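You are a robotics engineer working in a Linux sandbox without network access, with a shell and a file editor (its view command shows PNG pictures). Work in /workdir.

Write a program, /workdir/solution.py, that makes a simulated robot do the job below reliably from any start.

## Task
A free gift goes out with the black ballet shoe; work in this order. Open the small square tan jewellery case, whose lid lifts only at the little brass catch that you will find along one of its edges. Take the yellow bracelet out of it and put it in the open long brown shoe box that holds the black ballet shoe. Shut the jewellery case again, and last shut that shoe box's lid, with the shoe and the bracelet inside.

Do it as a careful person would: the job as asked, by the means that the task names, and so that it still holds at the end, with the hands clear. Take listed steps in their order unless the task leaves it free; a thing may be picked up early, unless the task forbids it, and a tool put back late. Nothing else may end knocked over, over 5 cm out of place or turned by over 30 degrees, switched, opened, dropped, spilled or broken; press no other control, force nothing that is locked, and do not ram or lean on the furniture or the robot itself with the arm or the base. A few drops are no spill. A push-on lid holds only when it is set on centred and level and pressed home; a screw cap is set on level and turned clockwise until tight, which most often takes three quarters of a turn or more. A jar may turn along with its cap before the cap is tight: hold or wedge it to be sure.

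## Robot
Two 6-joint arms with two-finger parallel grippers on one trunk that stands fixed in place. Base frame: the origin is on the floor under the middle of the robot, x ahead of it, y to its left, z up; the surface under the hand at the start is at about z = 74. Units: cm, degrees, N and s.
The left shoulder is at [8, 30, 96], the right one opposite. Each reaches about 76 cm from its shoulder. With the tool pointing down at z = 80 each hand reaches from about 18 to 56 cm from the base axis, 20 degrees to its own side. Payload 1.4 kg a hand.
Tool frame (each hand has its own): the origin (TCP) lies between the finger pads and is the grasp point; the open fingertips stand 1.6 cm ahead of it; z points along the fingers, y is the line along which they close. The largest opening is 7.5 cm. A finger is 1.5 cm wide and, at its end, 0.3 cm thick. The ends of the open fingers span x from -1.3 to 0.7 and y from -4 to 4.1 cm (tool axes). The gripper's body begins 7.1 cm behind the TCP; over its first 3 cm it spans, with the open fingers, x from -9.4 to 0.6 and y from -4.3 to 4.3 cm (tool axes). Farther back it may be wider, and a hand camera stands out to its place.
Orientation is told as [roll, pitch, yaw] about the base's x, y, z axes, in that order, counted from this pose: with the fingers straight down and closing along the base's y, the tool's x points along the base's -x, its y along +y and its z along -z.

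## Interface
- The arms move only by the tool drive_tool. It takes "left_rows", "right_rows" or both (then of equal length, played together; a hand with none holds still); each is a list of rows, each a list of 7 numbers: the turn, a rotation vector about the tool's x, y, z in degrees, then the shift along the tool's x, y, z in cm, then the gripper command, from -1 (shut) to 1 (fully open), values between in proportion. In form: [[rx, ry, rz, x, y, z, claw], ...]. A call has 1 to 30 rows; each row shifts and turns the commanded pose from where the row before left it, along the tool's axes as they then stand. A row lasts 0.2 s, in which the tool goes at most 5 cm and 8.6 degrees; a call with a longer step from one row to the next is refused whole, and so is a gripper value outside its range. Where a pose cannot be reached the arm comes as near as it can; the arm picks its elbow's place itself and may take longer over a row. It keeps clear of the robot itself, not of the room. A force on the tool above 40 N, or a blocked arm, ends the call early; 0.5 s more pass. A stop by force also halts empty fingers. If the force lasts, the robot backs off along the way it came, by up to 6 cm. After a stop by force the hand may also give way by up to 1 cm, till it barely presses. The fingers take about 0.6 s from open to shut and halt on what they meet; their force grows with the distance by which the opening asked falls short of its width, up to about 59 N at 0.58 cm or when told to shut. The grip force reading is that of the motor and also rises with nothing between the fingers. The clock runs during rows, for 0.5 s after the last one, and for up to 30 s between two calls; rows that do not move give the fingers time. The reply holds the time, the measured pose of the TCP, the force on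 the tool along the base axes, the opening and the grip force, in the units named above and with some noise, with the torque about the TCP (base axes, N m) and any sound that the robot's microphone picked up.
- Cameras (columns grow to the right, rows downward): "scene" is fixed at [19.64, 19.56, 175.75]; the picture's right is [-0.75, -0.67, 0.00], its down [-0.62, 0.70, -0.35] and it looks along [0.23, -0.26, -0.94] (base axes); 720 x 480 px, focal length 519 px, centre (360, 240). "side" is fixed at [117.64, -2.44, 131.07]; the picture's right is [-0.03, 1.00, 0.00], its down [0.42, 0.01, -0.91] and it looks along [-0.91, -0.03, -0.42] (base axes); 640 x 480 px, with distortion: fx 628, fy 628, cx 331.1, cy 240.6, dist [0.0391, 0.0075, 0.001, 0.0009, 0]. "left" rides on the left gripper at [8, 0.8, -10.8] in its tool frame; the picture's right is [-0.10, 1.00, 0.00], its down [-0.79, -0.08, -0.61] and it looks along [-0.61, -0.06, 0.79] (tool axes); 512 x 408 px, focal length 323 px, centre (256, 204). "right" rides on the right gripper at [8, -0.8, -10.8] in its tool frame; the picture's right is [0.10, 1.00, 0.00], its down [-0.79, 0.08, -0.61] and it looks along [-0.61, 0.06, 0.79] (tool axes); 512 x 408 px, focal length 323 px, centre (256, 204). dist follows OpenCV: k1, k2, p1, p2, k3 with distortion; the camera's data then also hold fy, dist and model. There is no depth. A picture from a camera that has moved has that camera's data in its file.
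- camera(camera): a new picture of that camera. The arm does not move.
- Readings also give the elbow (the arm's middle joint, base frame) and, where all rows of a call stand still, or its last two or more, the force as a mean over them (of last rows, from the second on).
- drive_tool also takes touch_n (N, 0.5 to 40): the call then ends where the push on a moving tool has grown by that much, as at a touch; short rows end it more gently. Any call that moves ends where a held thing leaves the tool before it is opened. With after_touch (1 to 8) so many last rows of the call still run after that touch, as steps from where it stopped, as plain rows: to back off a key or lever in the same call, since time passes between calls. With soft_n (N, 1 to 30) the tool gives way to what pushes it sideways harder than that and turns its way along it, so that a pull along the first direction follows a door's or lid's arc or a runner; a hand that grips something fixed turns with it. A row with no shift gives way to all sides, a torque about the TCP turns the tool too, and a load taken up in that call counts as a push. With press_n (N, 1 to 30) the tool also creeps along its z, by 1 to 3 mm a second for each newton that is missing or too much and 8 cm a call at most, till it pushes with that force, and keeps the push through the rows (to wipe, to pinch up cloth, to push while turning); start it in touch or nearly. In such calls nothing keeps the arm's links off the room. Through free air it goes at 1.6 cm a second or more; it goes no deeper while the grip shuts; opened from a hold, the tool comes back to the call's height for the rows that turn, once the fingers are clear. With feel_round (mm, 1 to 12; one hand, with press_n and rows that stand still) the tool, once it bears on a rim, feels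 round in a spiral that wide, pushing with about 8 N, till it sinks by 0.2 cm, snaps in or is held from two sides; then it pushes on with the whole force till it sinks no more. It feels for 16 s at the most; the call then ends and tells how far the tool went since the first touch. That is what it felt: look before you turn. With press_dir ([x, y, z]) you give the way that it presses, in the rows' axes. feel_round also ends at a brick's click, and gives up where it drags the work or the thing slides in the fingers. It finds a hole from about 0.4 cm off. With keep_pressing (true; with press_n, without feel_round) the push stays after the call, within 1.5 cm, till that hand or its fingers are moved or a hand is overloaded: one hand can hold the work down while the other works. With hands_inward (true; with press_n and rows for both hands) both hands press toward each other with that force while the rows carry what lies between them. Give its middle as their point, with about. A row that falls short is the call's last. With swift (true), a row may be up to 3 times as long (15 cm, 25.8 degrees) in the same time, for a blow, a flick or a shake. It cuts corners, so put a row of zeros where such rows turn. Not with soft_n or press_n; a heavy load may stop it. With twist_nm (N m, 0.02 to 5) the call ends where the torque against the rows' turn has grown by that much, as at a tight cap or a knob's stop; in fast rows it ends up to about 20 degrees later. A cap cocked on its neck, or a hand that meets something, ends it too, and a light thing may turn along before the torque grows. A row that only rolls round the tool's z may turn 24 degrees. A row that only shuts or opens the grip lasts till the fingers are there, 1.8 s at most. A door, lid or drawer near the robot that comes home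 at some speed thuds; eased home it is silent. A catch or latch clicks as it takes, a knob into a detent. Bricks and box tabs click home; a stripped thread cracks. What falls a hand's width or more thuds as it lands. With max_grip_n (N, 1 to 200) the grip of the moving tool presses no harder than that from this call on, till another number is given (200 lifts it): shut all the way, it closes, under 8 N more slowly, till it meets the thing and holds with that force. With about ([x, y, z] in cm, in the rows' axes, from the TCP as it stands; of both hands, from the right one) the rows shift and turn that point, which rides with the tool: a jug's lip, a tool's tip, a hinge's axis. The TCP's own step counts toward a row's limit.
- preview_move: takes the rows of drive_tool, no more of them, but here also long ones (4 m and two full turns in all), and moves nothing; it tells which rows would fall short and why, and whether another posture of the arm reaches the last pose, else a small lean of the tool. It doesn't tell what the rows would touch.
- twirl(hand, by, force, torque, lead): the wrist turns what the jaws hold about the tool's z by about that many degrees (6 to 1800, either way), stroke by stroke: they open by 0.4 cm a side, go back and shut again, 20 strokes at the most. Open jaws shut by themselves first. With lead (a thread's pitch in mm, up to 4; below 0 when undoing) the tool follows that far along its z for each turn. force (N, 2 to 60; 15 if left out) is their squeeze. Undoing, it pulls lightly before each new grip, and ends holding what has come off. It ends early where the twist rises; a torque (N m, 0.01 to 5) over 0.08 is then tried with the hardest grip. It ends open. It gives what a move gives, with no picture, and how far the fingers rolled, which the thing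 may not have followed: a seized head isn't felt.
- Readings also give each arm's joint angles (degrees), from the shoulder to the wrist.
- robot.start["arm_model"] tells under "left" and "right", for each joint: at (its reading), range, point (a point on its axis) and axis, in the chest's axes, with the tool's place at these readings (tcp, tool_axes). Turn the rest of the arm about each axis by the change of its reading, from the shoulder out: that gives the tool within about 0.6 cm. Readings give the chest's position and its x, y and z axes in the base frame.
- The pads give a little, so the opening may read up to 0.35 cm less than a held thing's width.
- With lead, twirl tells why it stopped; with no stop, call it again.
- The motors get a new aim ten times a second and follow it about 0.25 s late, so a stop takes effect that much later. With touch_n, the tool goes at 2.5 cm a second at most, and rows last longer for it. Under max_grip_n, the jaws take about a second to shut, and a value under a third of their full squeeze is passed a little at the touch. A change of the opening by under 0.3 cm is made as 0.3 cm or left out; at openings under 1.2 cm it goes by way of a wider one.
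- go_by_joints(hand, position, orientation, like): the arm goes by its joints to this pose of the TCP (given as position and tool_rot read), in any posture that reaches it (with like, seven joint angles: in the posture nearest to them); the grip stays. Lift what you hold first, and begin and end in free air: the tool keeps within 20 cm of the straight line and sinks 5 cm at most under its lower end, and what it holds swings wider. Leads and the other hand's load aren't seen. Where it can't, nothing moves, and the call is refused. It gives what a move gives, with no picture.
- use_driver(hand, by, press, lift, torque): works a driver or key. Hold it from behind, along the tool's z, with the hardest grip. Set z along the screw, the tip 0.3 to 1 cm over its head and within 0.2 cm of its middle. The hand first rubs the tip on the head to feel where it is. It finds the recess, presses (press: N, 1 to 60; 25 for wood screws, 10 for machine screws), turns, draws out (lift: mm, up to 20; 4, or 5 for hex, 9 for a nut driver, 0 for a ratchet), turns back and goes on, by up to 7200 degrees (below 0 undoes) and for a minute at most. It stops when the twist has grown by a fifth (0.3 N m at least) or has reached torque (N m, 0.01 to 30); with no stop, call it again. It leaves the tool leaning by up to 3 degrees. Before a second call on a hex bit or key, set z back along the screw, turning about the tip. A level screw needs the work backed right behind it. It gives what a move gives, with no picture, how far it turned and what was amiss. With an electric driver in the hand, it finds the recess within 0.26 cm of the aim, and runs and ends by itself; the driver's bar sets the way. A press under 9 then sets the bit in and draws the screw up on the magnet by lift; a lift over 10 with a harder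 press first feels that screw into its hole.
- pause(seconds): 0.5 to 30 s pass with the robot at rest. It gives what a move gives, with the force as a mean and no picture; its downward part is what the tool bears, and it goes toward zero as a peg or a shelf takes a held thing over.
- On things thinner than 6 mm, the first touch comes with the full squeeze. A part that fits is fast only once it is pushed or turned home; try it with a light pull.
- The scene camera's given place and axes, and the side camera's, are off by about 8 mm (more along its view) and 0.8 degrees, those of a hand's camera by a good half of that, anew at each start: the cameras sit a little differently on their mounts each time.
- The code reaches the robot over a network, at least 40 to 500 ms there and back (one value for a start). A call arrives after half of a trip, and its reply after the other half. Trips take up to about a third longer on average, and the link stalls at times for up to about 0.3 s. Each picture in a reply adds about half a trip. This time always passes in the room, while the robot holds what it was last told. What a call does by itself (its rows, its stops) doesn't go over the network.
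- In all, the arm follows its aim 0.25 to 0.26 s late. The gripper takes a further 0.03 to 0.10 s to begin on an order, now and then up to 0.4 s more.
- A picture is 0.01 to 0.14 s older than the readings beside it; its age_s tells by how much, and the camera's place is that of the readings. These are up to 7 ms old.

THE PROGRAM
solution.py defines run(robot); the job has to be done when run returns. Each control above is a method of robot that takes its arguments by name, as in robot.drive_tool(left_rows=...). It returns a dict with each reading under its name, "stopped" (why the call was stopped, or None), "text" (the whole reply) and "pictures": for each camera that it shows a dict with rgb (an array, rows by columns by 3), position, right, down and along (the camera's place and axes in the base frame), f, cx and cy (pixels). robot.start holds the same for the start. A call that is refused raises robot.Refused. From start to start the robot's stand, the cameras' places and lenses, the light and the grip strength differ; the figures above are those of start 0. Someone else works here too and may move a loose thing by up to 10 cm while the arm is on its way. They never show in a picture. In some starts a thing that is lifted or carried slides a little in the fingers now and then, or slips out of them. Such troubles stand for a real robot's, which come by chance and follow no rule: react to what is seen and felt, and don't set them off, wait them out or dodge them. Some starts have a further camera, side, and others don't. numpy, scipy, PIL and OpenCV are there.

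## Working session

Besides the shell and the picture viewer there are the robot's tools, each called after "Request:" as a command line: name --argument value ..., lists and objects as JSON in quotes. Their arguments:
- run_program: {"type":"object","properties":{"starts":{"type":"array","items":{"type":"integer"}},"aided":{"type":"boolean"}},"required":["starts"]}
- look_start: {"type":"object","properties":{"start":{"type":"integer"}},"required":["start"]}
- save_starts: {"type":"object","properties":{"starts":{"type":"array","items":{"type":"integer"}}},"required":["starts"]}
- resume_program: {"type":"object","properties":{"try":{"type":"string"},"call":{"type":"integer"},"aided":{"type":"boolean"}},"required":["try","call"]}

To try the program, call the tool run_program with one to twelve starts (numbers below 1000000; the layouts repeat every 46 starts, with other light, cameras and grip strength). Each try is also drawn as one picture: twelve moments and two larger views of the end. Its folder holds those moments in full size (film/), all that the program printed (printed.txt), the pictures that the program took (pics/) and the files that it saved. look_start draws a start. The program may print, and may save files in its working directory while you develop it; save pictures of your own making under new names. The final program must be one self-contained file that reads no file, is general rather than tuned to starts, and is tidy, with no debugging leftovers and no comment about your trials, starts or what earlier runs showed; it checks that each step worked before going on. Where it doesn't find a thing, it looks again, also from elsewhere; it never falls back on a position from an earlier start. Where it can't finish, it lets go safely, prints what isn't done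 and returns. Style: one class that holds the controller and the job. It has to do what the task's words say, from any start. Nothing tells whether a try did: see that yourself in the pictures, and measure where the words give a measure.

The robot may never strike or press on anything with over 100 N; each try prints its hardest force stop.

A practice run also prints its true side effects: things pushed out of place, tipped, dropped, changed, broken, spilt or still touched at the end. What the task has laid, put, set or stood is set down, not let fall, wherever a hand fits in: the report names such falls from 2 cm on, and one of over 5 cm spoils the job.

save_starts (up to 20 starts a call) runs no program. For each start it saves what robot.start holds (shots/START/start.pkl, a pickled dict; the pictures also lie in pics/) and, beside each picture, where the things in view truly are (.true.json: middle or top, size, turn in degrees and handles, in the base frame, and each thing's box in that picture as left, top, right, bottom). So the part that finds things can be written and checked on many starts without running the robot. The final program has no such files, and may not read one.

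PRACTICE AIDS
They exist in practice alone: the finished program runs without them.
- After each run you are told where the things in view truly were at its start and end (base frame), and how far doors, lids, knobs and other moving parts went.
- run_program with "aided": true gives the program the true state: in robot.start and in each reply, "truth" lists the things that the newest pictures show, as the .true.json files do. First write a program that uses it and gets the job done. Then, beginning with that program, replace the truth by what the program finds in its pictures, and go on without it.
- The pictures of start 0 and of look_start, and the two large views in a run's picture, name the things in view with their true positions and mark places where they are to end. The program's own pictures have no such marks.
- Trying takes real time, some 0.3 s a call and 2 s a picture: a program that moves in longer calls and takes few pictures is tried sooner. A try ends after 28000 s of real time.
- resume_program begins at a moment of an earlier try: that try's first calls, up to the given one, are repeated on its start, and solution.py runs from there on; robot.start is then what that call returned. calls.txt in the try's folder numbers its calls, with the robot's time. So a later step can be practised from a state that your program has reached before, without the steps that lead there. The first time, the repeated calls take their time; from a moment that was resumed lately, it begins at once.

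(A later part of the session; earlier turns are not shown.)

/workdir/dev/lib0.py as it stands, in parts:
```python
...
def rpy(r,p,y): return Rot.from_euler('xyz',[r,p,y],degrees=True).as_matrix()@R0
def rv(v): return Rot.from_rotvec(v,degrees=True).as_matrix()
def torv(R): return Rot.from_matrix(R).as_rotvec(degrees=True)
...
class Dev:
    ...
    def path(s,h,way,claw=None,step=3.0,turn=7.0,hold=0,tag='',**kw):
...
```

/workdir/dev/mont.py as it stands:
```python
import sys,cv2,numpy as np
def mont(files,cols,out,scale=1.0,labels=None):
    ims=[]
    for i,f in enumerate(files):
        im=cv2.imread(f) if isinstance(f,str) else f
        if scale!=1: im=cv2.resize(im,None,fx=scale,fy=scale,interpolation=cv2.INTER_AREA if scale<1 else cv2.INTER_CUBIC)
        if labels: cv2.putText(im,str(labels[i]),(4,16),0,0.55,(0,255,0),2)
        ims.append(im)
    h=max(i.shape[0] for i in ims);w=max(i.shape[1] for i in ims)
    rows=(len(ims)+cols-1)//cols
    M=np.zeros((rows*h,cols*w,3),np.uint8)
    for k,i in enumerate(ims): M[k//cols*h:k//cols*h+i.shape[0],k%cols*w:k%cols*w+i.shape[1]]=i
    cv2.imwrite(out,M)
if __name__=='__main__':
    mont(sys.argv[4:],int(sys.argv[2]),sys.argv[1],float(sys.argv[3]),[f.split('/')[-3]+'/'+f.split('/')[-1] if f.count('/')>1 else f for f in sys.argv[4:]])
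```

View /workdir/dev/m1.png

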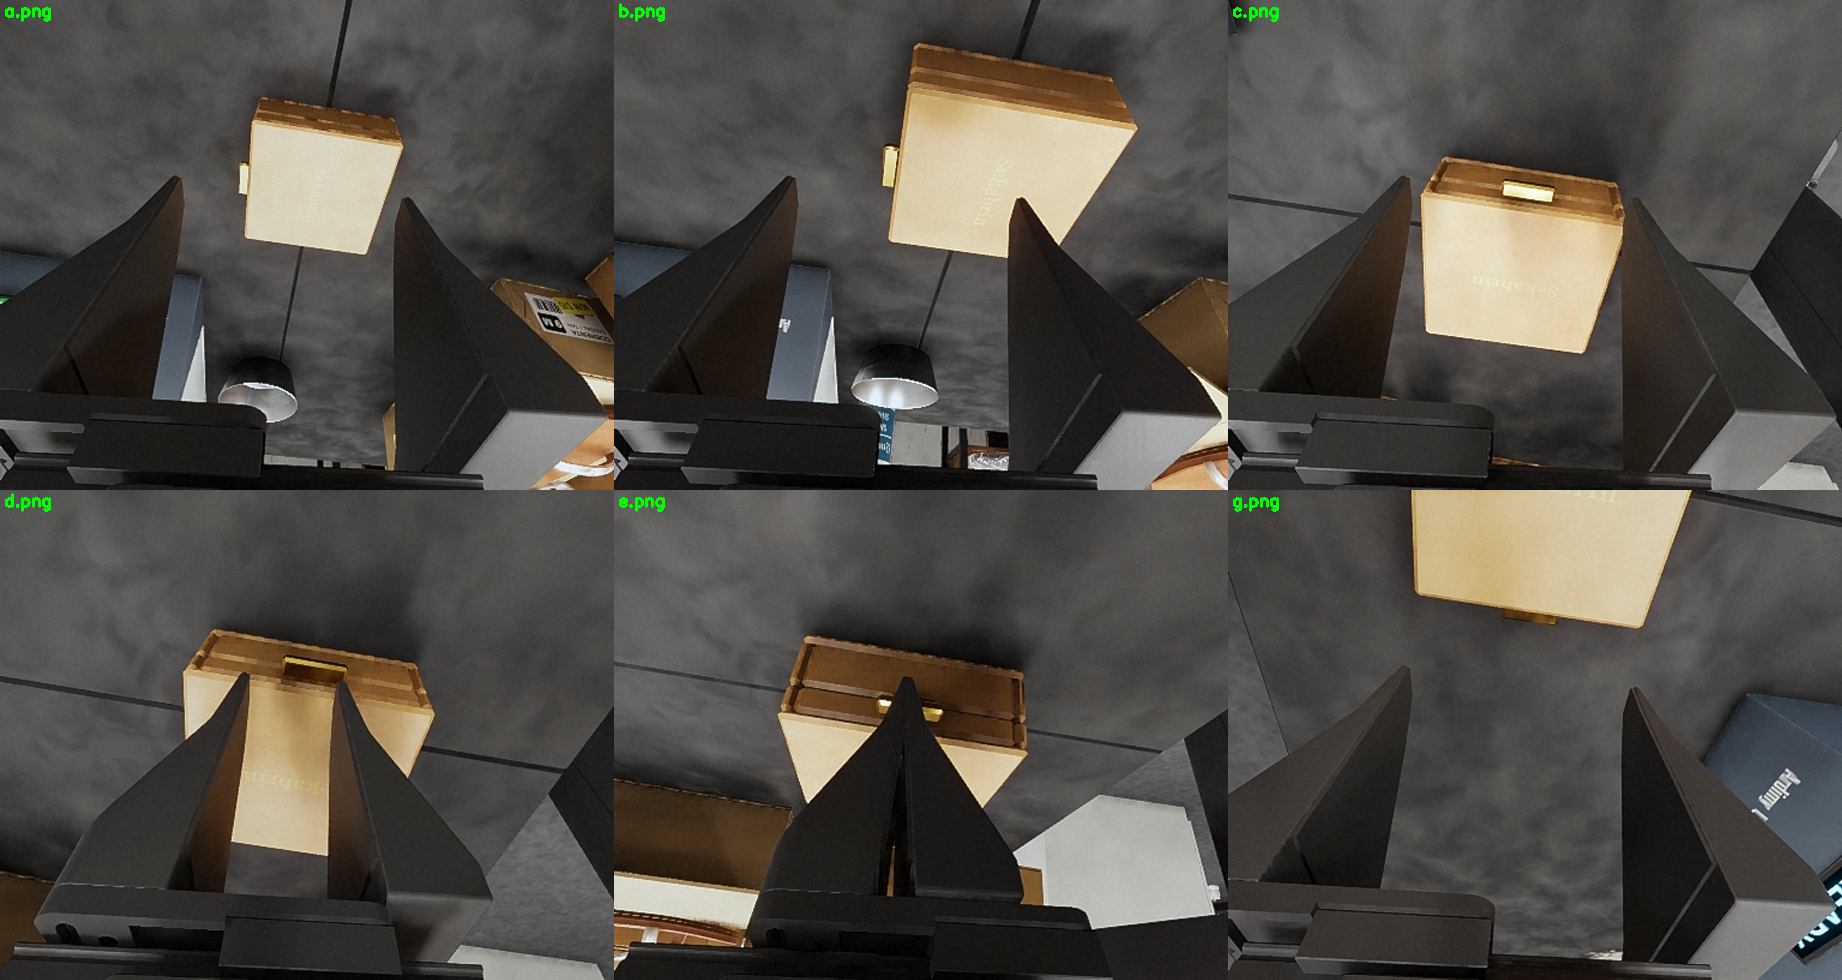

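View /workdir/dev/m2.png

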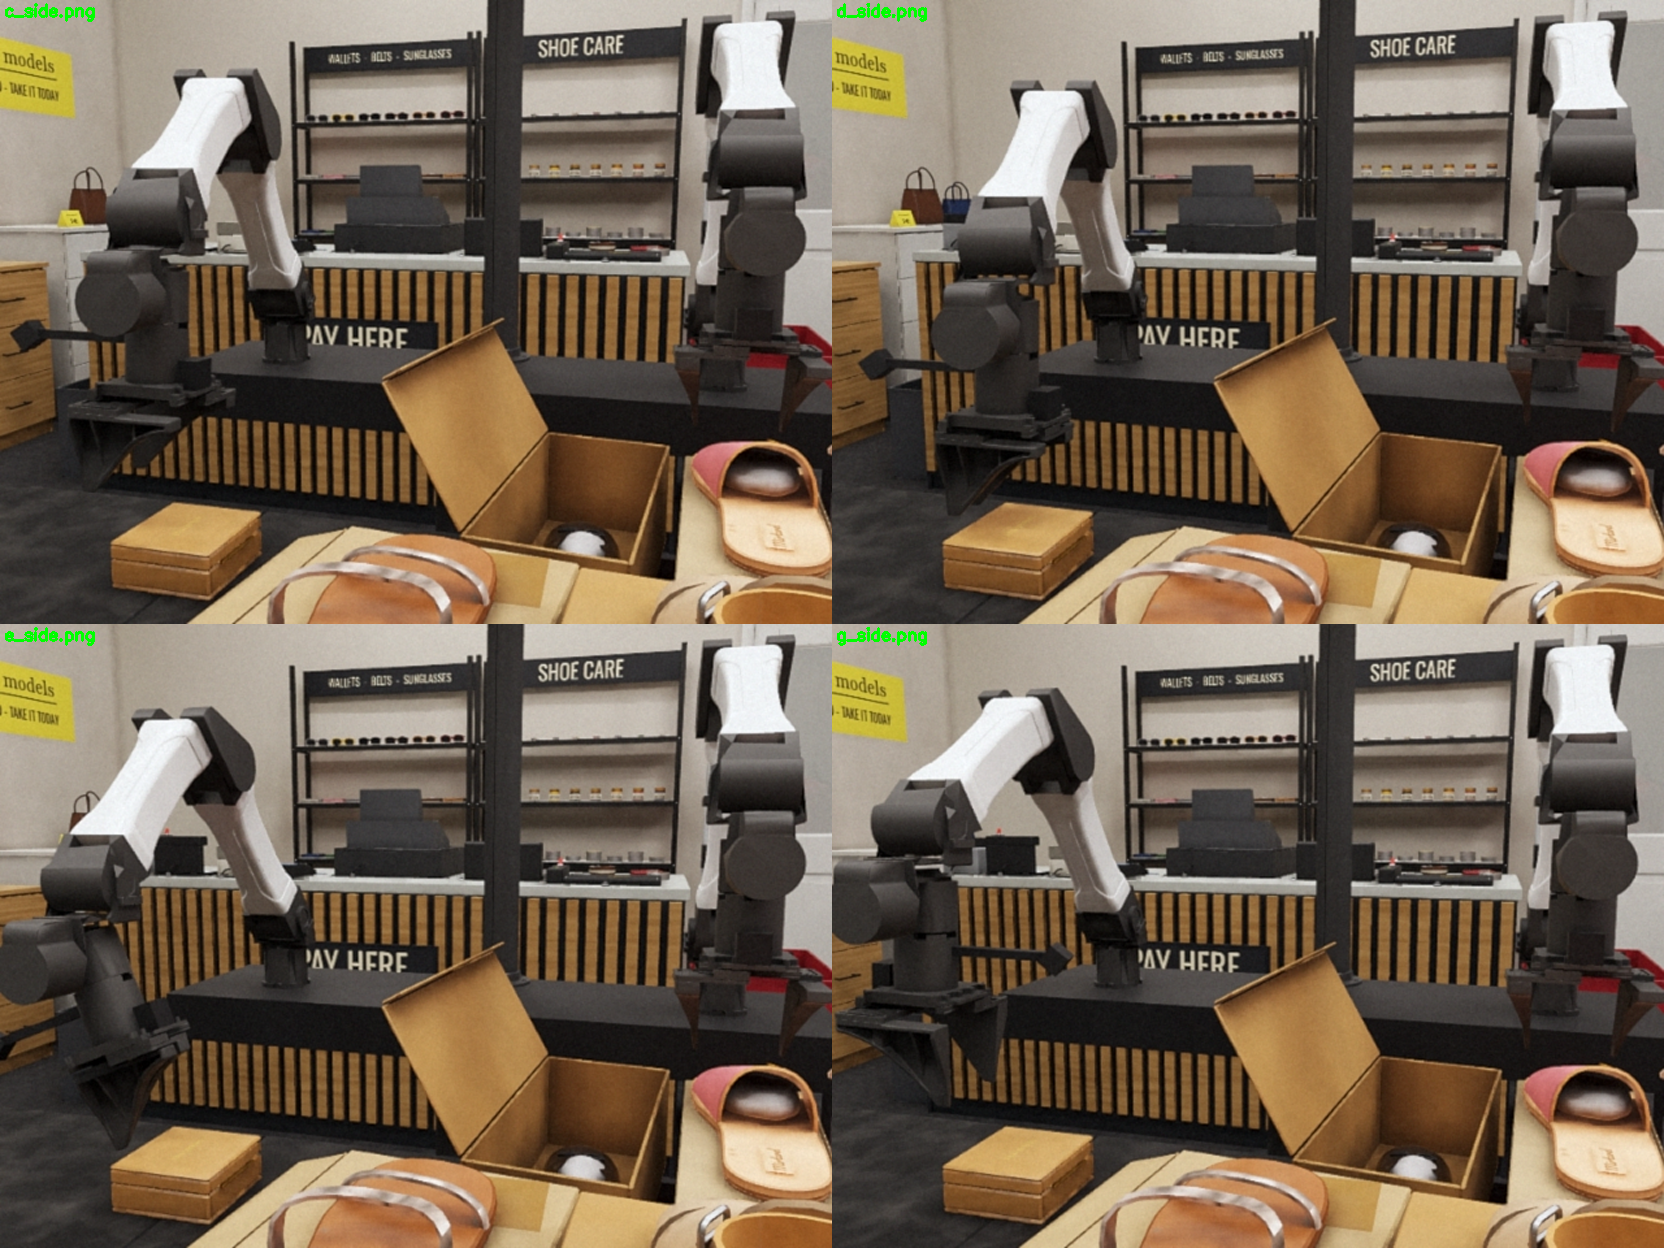

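```bash
cd /workdir/runs/004_start1; python3 - <<'E'
import cv2,sys
sys.path.insert(0,'../../dev')
from mont import mont
ims=[]
for n,(x0,y0,x1,y1) in [('b',(210,25,450,225)),('c',(130,110,370,310)),('d',(135,100,375,300)),('e',(120,100,360,300))]:
    ims.append(cv2.resize(cv2.imread(n+'.png')[y0:y1,x0:x1],None,fx=3.5,fy=3.5,interpolation=cv2.INTER_CUBIC))
mont(ims,2,'../../dev/m1.png')
E
python3 - <<'E'
import pickle,numpy as np
for s in range(0,46,3):
    st=pickle.load(open(f'/workdir/shots/{s}/start.pkl','rb'))
    print(s,[(c,round(p['f']),p['cx'],p['cy'],p['rgb'].shape[:2],'dist' in p) for c,p in st['pictures'].items()],np.round(st['pictures']['scene']['position']))
E
```

```text
0 [('scene', 519, 360.0, 240.0, (480, 720), False), ('right', 323, 256.0, 204.0, (408, 512), False), ('left', 323, 256.0, 204.0, (408, 512), False), ('side', 628, 331.1, 240.6, (480, 640), True)] [ 20.  20. 176.]
3 [('scene', 659, 360.0, 240.0, (480, 720), False), ('right', 323, 256.0, 204.0, (408, 512), False), ('left', 323, 256.0, 204.0, (408, 512), False), ('side', 616, 331.1, 240.6, (480, 640), True)] [ 31.   3. 177.]
6 [('scene', 659, 360.0, 240.0, (480, 720), False), ('right', 323, 256.0, 204.0, (408, 512), False), ('left', 323, 256.0, 204.0, (408, 512), False), ('side', 654, 331.1, 240.6, (480, 640), True)] [ 70.  -2. 211.]
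9 [('scene', 581, 360.0, 240.0, (480, 720), False), ('right', 323, 256.0, 204.0, (408, 512), False), ('left', 323, 256.0, 204.0, (408, 512), False), ('side', 654, 331.1, 240.6, (480, 640), True)] [ 36.   7. 177.]
12 [('scene', 578, 360.0, 240.0, (480, 720), False), ('right', 323, 256.0, 204.0, (408, 512), False), ('left', 323, 256.0, 204.0, (408, 512), False), ('side', 624, 331.1, 240.6, (480, 640), True)] [ 13.  14. 175.]
15 [('scene', 526, 360.0, 240.0, (480, 720), False), ('right', 323, 256.0, 204.0, (408, 512), False), ('left', 323, 256.0, 204.0, (408, 512), False), ('side', 534, 331.1, 240.6, (480, 640), True)] [ 24.  12. 175.]
18 [('scene', 656, 360.0, 240.0, (480, 720), False), ('right', 323, 256.0, 204.0, (408, 512), False), ('left', 323, 256.0, 204.0, (408, 512), False), ('side', 654, 331.1, 240.6, (480, 640), True)] [ 62.   1. 177.]
21 [('scene', 659, 360.0, 240.0, (480, 720), False), ('right', 323, 256.0, 204.0, (408, 512), False), ('left', 323, 256.0, 204.0, (408, 512), False), ('side', 599, 331.1, 240.6, (480, 640), True)] [  7.  -4. 172.]
24 [('scene', 534, 360.0, 240.0, (480, 720), False), ('right', 323, 256.0, 204.0, (408, 512), False), ('left', 323, 256.0, 204.0, (408, 512), False), ('side', 654, 331.1, 240.6, (480, 640), True)] [ 16.  19. 175.]
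27 [('scene', 659, 360.0, 240.0, (480, 720), False), ('right', 323, 256.0, 204.0, (408, 512), False), ('left', 323, 256.0, 204.0, (408, 512), False), ('side', 585, 331.1, 240.6, (480, 640), True)] [ 10.  -8. 171.]
30 [('scene', 659, 360.0, 240.0, (480, 720), False), ('right', 323, 256.0, 204.0, (408, 512), False), ('left', 323, 256.0, 204.0, (408, 512), False), ('side', 629, 331.1, 240.6, (480, 640), True)] [ 27.   0. 178.]
33 [('scene', 609, 360.0, 240.0, (480, 720), False), ('right', 323, 256.0, 204.0, (408, 512), False), ('left', 323, 256.0, 204.0, (408, 512), False), ('side', 612, 331.1, 240.6, (480, 640), True)] [ 69.  18. 172.]
36 [('scene', 659, 360.0, 240.0, (480, 720), False), ('right', 323, 256.0, 204.0, (408, 512), False), ('left', 323, 256.0, 204.0, (408, 512), False), ('side', 654, 331.1, 240.6, (480, 640), True)] [ 13.  -5. 173.]
39 [('scene', 659, 360.0, 240.0, (480, 720), False), ('right', 323, 256.0, 204.0, (408, 512), False), ('left', 323, 256.0, 204.0, (408, 512), False), ('side', 571, 331.1, 240.6, (480, 640), True)] [ 14.   6. 173.]
42 [('scene', 617, 360.0, 240.0, (480, 720), False), ('right', 323, 256.0, 204.0, (408, 512), False), ('left', 323, 256.0, 204.0, (408, 512), False), ('side', 613, 331.1, 240.6, (480, 640), True)] [ 28. -10. 176.]
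45 [('scene', 568, 360.0, 240.0, (480, 720), False), ('right', 323, 256.0, 204.0, (408, 512), False), ('left', 323, 256.0, 204.0, (408, 512), False), ('side', 564, 331.1, 240.6, (480, 640), True)] [ 15.  15. 172.]
```

View /workdir/dev/m1.png

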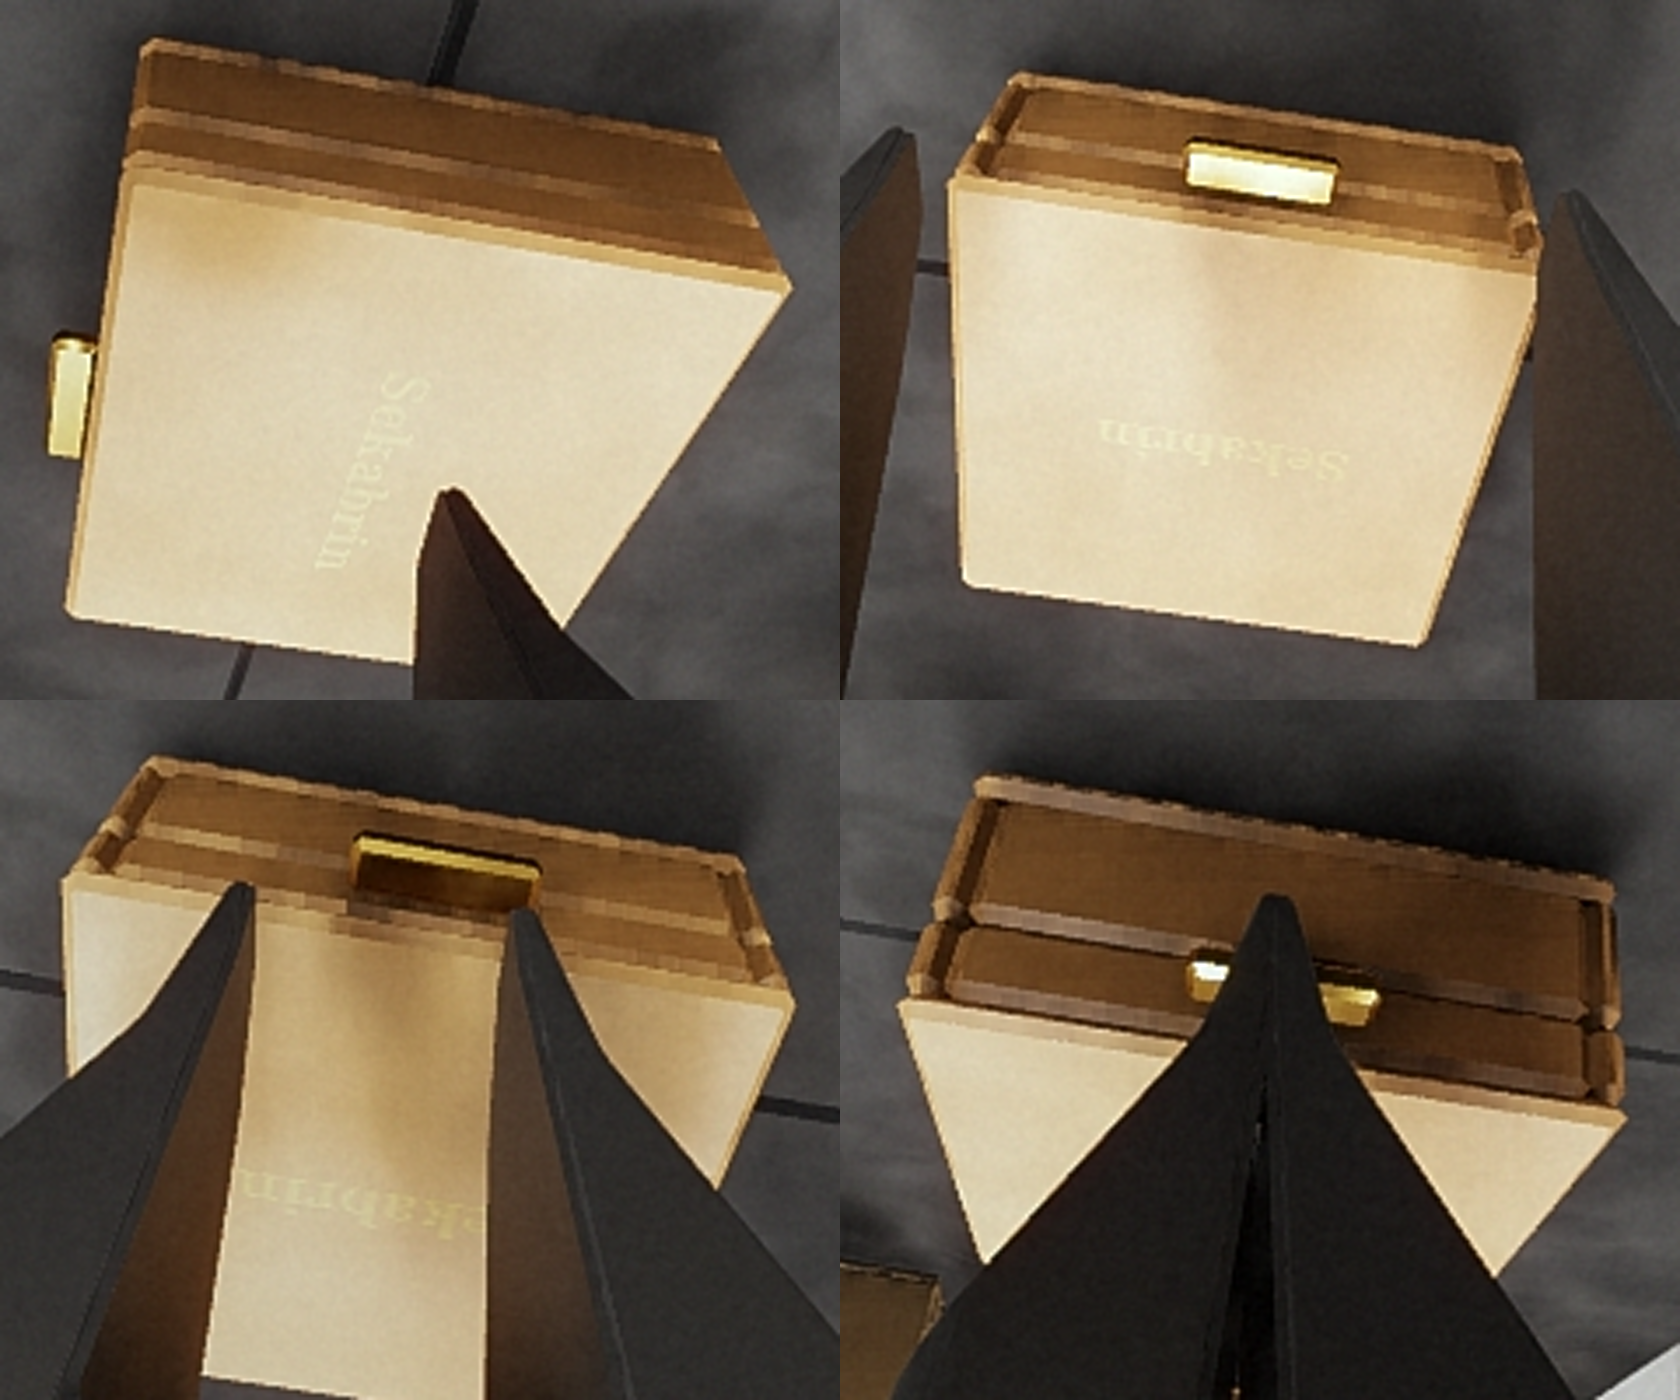

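```bash
cd /workdir; cat > dev/vis0.py <<'E'
from scipy.optimize import least_squares
from scipy.ndimage import map_coordinates, gaussian_filter
def proj(pic,P):
    d=np.asarray(P,float)-pic['position']
    z=d@pic['along']
    return np.stack([pic['cx']-.5+pic['f']*(d@pic['right'])/z,pic['cy']-.5+pic['f']*(d@pic['down'])/z],-1)
def chamfered(lo,hi,c):
    out=[]
    for sx in(0,1):
        for sy in(0,1):
            for sz in(0,1):
                s=np.array([sx,sy,sz]);p=np.where(s,hi,lo).astype(float);inw=np.where(s,-c,c)
                for k in range(3):
                    q=p+inw;q[k]=p[k];out.append(q)
    return np.array(out)
def case_fit(pic,p0,R0_,H=4.2,W=10.0,ch=0.12,draw=None,search=(25,14,8,4,3,3)):
    rgb=pic['rgb'].astype(np.float32);F=gaussian_filter(rgb[...,0]-.7*rgb[...,2],0.7)
    V=chamfered([-W/2,-W/2,0],[W/2,W/2,H],ch)
    x=np.zeros(6)
    def world(x,P): return P@(rv(x[3:])@R0_).T+p0+x[:3]
    for rng in search:
        uv=proj(pic,world(x,V));hull=cv2.convexHull(uv.astype(np.float32),returnPoints=False)[:,0]
        cen=uv.mean(0);P=[];N=[]
        for a,b in zip(hull,np.roll(hull,-1)):
            L=np.linalg.norm(uv[a]-uv[b])
            if L<8: continue
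            n=(uv[b]-uv[a])[::-1]*[1,-1]/L
            if n@(uv[a]-cen)<0:n=-n
            for t in np.linspace(.06,.94,int(L/3)): P.append(V[a]+t*(V[b]-V[a]));N.append(n)
        P=np.array(P);N=np.array(N);u=proj(pic,world(x,P))
        s=np.arange(-rng-2,rng+2.01,.5)
        S=u[:,None]+s[None,:,None]*N[:,None]
        v=map_coordinates(F,[S[...,1],S[...,0]],order=1,mode='nearest')
        g=v[:,:-4]-v[:,4:];sm=s[2:-2];k=g.argmax(1).clip(1,g.shape[1]-2);i=np.arange(len(k))
        a,b,c=g[i,k-1],g[i,k],g[i,k+1];off=sm[k]+.5*np.clip(.5*(a-c)/np.minimum(a-2*b+c,-1e-3),-1,1)
        ok=b>20;T=u+off[:,None]*N
        f=lambda x:np.r_[((proj(pic,world(x,P[ok]))-T[ok])*N[ok]).sum(1),x[3:]/5*(1 if rng<10 else 5)]
        r=least_squares(f,x,loss='cauchy',f_scale=max(rng/6,.5));x=r.x
    res=np.abs(r.fun[:-3])
    if draw:
        im=cv2.resize(pic['rgb'][:,:,::-1],None,fx=2,fy=2)
        for q in T[ok]: cv2.circle(im,tuple(((q+.5)*2).astype(int)),1,(0,0,255),-1)
        uv=(proj(pic,world(x,V))+.5)*2;cv2.polylines(im,[cv2.convexHull(uv.astype(np.int32))],True,(0,255,0))
        cv2.imwrite(draw,im)
    return p0+x[:3],rv(x[3:])@R0_,np.median(res),(res<1).sum()/len(P)
E
cat > dev/t1.py <<'E'
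exec(open('dev/lib0.py').read());exec(open('dev/vis0.py').read())
from mont import mont
np.set_printoptions(precision=2,suppress=True)
for H in (4.0,4.2,4.4):
  for n in 'abcde':
    D=pickle.load(open(f'runs/004_start1/{n}.pkl','rb'));pic=D['pic']
    p,R,m,fr=case_fit(pic,np.array([48,-20,74.]),np.eye(3),H=H,draw=f'dev/f_{n}.png')
    tcp=np.array(D['read']['right_position']);Rt=rpy(*D['read']['right_tool_rot'])
    true_tcp=R.T@(tcp-p)+[48,-20,74]
    print(H,n,p,torv(R),round(m,2),round(fr,2),'tcp err',true_tcp-tcp,'cam in tool',Rt.T@(pic['position']-tcp))
mont([f'dev/f_{n}.png' for n in 'abcde'],3,'dev/m1.png',0.6)
E
PYTHONPATH=dev python3 dev/t1.py
```

```text
Traceback (most recent call last):
  File "/workdir/dev/t1.py", line 1, in <module>
    exec(open('dev/lib0.py').read());exec(open('dev/vis0.py').read())
    ~~~~^^^^^^^^^^^^^^^^^^^^^^^^^^^^
  File "<string>", line 1, in <module>
ModuleNotFoundError: No module named 'cv2'
```

```bash
cd /workdir; echo $PYTHONPATH; python3 dev/t1.py
```

```text
  File "/workdir/dev/t1.py", line 8, in <module>
    tcp=np.array(D['read']['right_position']);Rt=rpy(*D['read']['right_tool_rot'])
                 ~~~~~~~~~^^^^^^^^^^^^^^^^^^
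KeyError: 'right_position'
```

View /workdir/dev/m1.png

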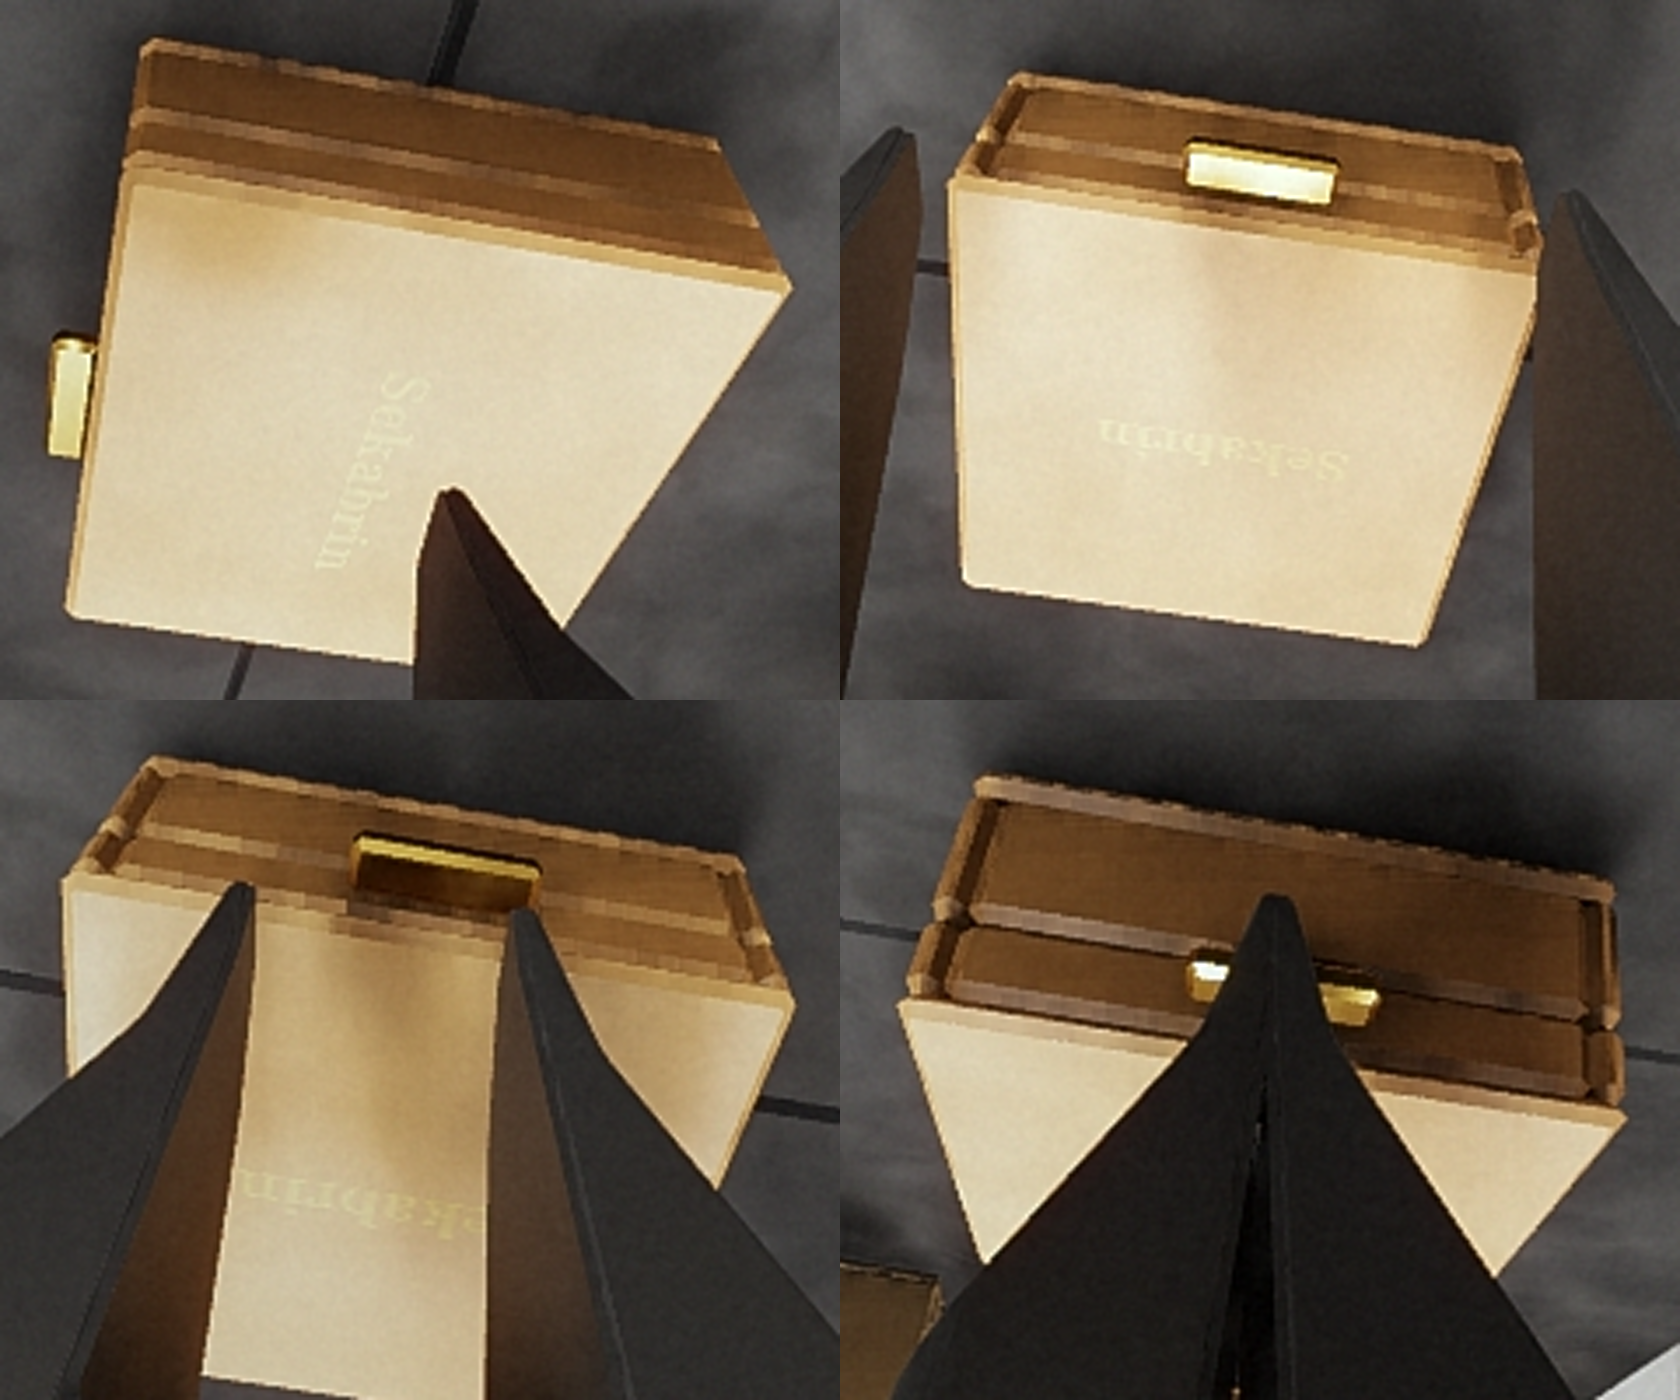

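```bash
cd /workdir; python3 - <<'E'
exec(open('dev/lib0.py').read())
np.set_printoptions(precision=4,suppress=True)
D=pickle.load(open(f'runs/004_start1/a.pkl','rb'));print({k:str(v)[:300] for k,v in D['read'].items()})
for h in ('right','left'):
  L=[]
  for s in range(46):
    st=pickle.load(open(f'shots/{s}/start.pkl','rb'));pic=st['pictures'][h]
    R=rpy(*st[h+'_tool_rot']);L.append(np.r_[R.T@(pic['position']-st[h+'_position']),R.T@pic['right'],R.T@pic['down'],R.T@pic['along']])
  print(np.mean(L,0),np.std(L,0))
E
cat >> dev/vis0.py <<'E'
def tool_of(pic,h='right'):
    sg=1 if h=='right' else -1
    al=np.array([-.607,.0604*sg,.7924]);ri=np.array([.099*sg,.995,0]);al/=np.linalg.norm(al);ri-=al*(ri@al);ri/=np.linalg.norm(ri)
    M=np.column_stack([ri,np.cross(al,ri),al]);C=np.column_stack([pic['right'],pic['down'],pic['along']])
    R=C@M.T
    return pic['position']-R@[8,-.8*sg,-10.8],R
E
sed -i "s/tcp=np.array(D\['read'\].*/tcp,Rt=tool_of(pic)/; s/,'cam in tool'.*/)/" dev/t1.py; python3 dev/t1.py
```

```text
{'stopped': 'None', 'text': 'taken', 'taken': '', 'truth': "[{'name': 'jewelry case lid', 'centre': [48.0, -20.1, 78.0], 'handles': [[48.0, -25.4, 77.4]], 'moves': 'turns', 'axis': [-1.0, 0.0, 0.0], 'pivot': [48.0, -15.0, 76.8], 'now': -0.0, 'shut_open': [0.0, 100.0]}, {'name': 'long shoe box', 'top': [41.9, 16.2, 74.3], 'size': [11.8, 28.2], 'yaw': -96.0}, "}
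[  7.9782  -0.7921 -10.8087   0.0974   0.9953  -0.0001  -0.787    0.077
  -0.6122  -0.6093   0.0597   0.7907] [0.1019 0.0936 0.0226 0.0012 0.0001 0.001  0.0006 0.0013 0.0007 0.0007
 0.0009 0.0006]
[  7.9764   0.7868 -10.7585  -0.0975   0.9952   0.0001  -0.7869  -0.0771
  -0.6123  -0.6093  -0.0598   0.7907] [0.056  0.0566 0.0358 0.0011 0.0001 0.0009 0.0006 0.0012 0.0008 0.0008
 0.0008 0.0007]
4.0 a [ 46.01 -20.63  75.13] [ 1.63  1.6  -3.5 ] 0.13 0.87 tcp err [ 1.59  0.74 -1.26]
4.0 b [ 46.49 -20.71  74.97] [ 1.98  1.66 -3.29] 0.18 0.86 tcp err [ 1.45  0.91 -0.91]
4.0 c [ 48.22 -21.16  75.22] [ 3.45  3.04 -3.1 ] 0.18 0.88 tcp err [-0.33  1.65 -0.84]
4.0 d [ 48.19 -21.24  75.18] [ 2.84  2.84 -3.32] 0.14 0.54 tcp err [-0.22  1.53 -0.95]
4.0 e [ 48.44 -20.99  74.97] [ 7.7   3.86 -2.65] 0.46 0.52 tcp err [-0.46  1.62 -0.11]
4.2 a [ 46.05 -20.61  74.88] [ 1.95  2.61 -3.33] 0.09 0.9 tcp err [ 1.23  0.83 -1.13]
4.2 b [ 46.56 -20.69  74.73] [ 2.23  2.16 -3.23] 0.1 0.86 tcp err [ 1.27  0.93 -0.68]
4.2 c [ 48.22 -21.09  75.  ] [ 2.42  2.92 -3.18] 0.1 0.89 tcp err [-0.3   1.44 -0.74]
4.2 d [ 48.19 -21.15  74.95] [ 2.17  2.84 -3.32] 0.13 0.53 tcp err [-0.22  1.39 -0.77]
4.2 e [ 48.44 -21.06  74.84] [ 5.33  3.67 -2.9 ] 0.43 0.57 tcp err [-0.41  1.48 -0.25]
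4.4 a [ 46.1  -20.58  74.63] [ 2.2   3.67 -3.19] 0.14 0.93 tcp err [ 0.85  0.89 -1.  ]
4.4 b [ 46.64 -20.65  74.48] [ 2.6   2.75 -3.09] 0.14 0.92 tcp err [ 1.07  0.98 -0.44]
4.4 c [ 48.21 -21.02  74.78] [ 1.54  2.96 -3.15] 0.11 0.98 tcp err [-0.3   1.24 -0.62]
4.4 d [ 48.18 -21.07  74.71] [ 1.48  2.85 -3.3 ] 0.16 0.64 tcp err [-0.22  1.23 -0.58]
4.4 e [ 48.44 -21.13  74.7 ] [ 2.76  3.47 -3.14] 0.21 0.68 tcp err [-0.37  1.34 -0.4 ]
```

View /workdir/dev/m1.png

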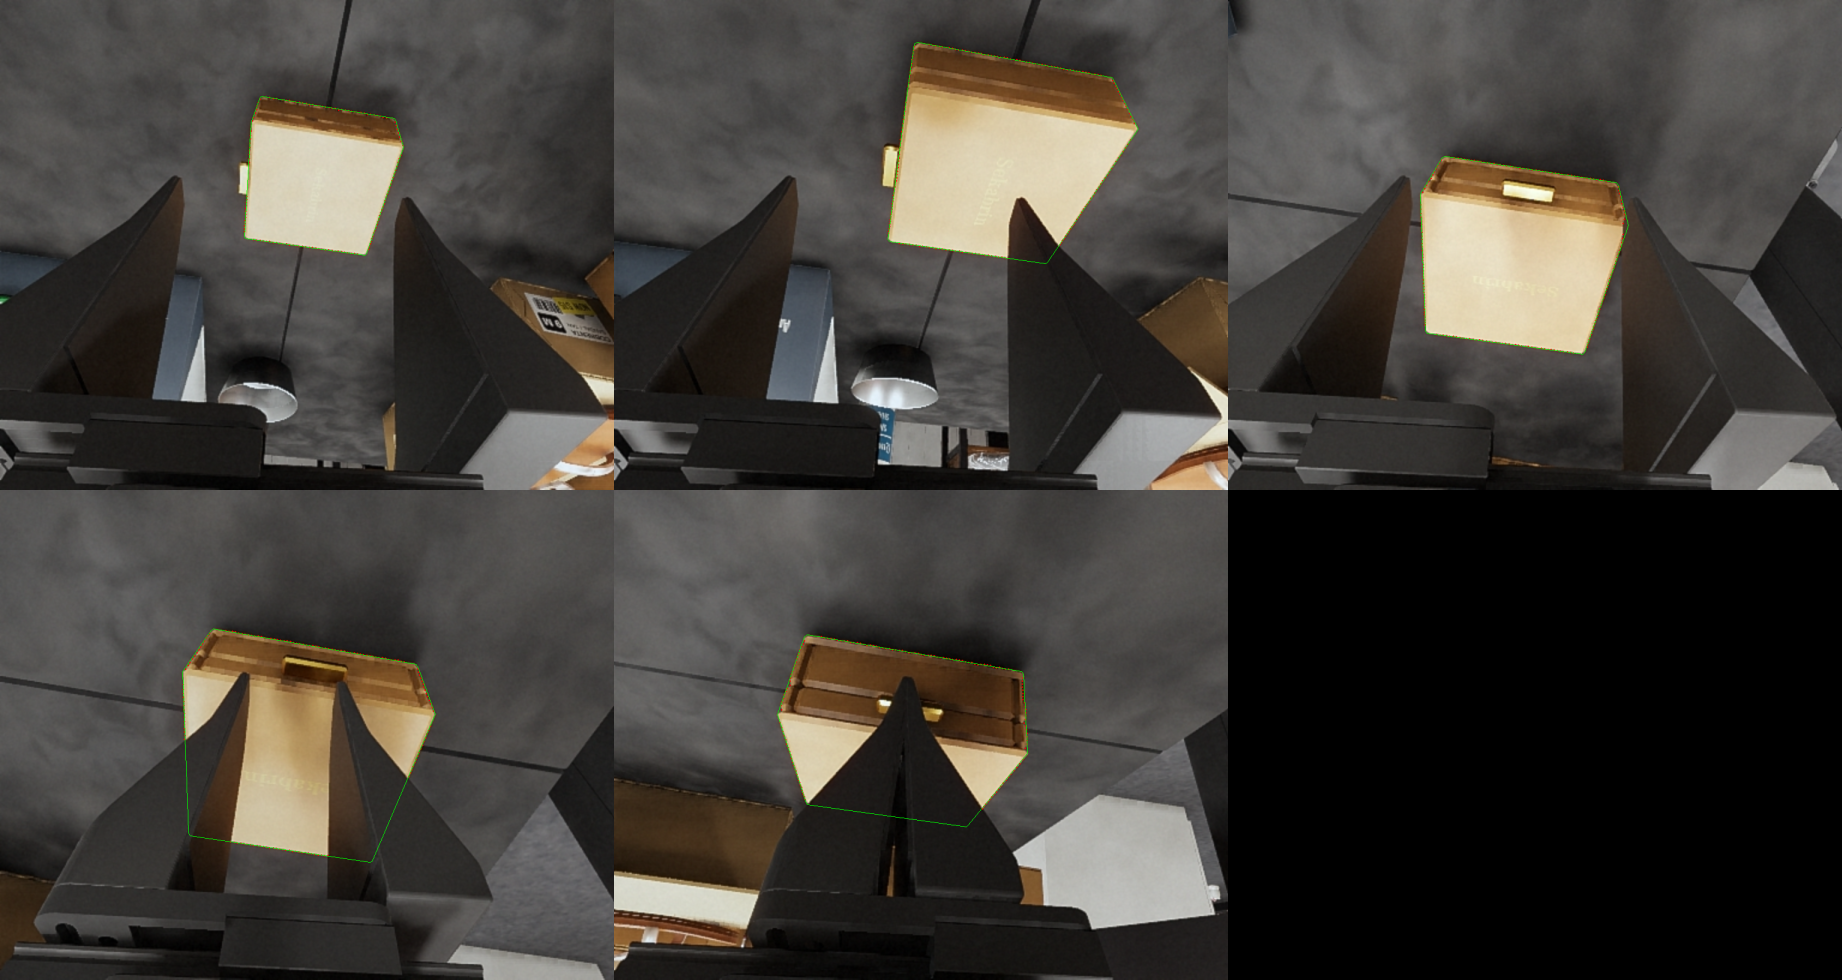

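```bash
cd /workdir; cat > dev/t2.py <<'E'
exec(open('dev/lib0.py').read());exec(open('dev/vis0.py').read())
from mont import mont
ims=[]
for s in range(0,24):
    st=pickle.load(open(f'shots/{s}/start.pkl','rb'));pic=st['pictures']['right']
    im=cv2.resize((np.clip((pic['rgb'][:,:,::-1]/255.)**.7,0,1)*255).astype(np.uint8)[110:260,90:400],None,fx=1.5,fy=1.5)
    p,R=np.array(st['right_position']),rpy(*st['right_tool_rot'])
    for y in(-3.75,3.75):
        u=proj(pic,p+R@[0,y,1.6]);cv2.circle(im,tuple(((u-[90,110])*1.5).astype(int)),2,(0,0,255),-1)
    ims.append(im)
mont(ims,4,'dev/m1.png',1,list(range(24)))
E
python3 dev/t2.py
```

```text
(no output)
```

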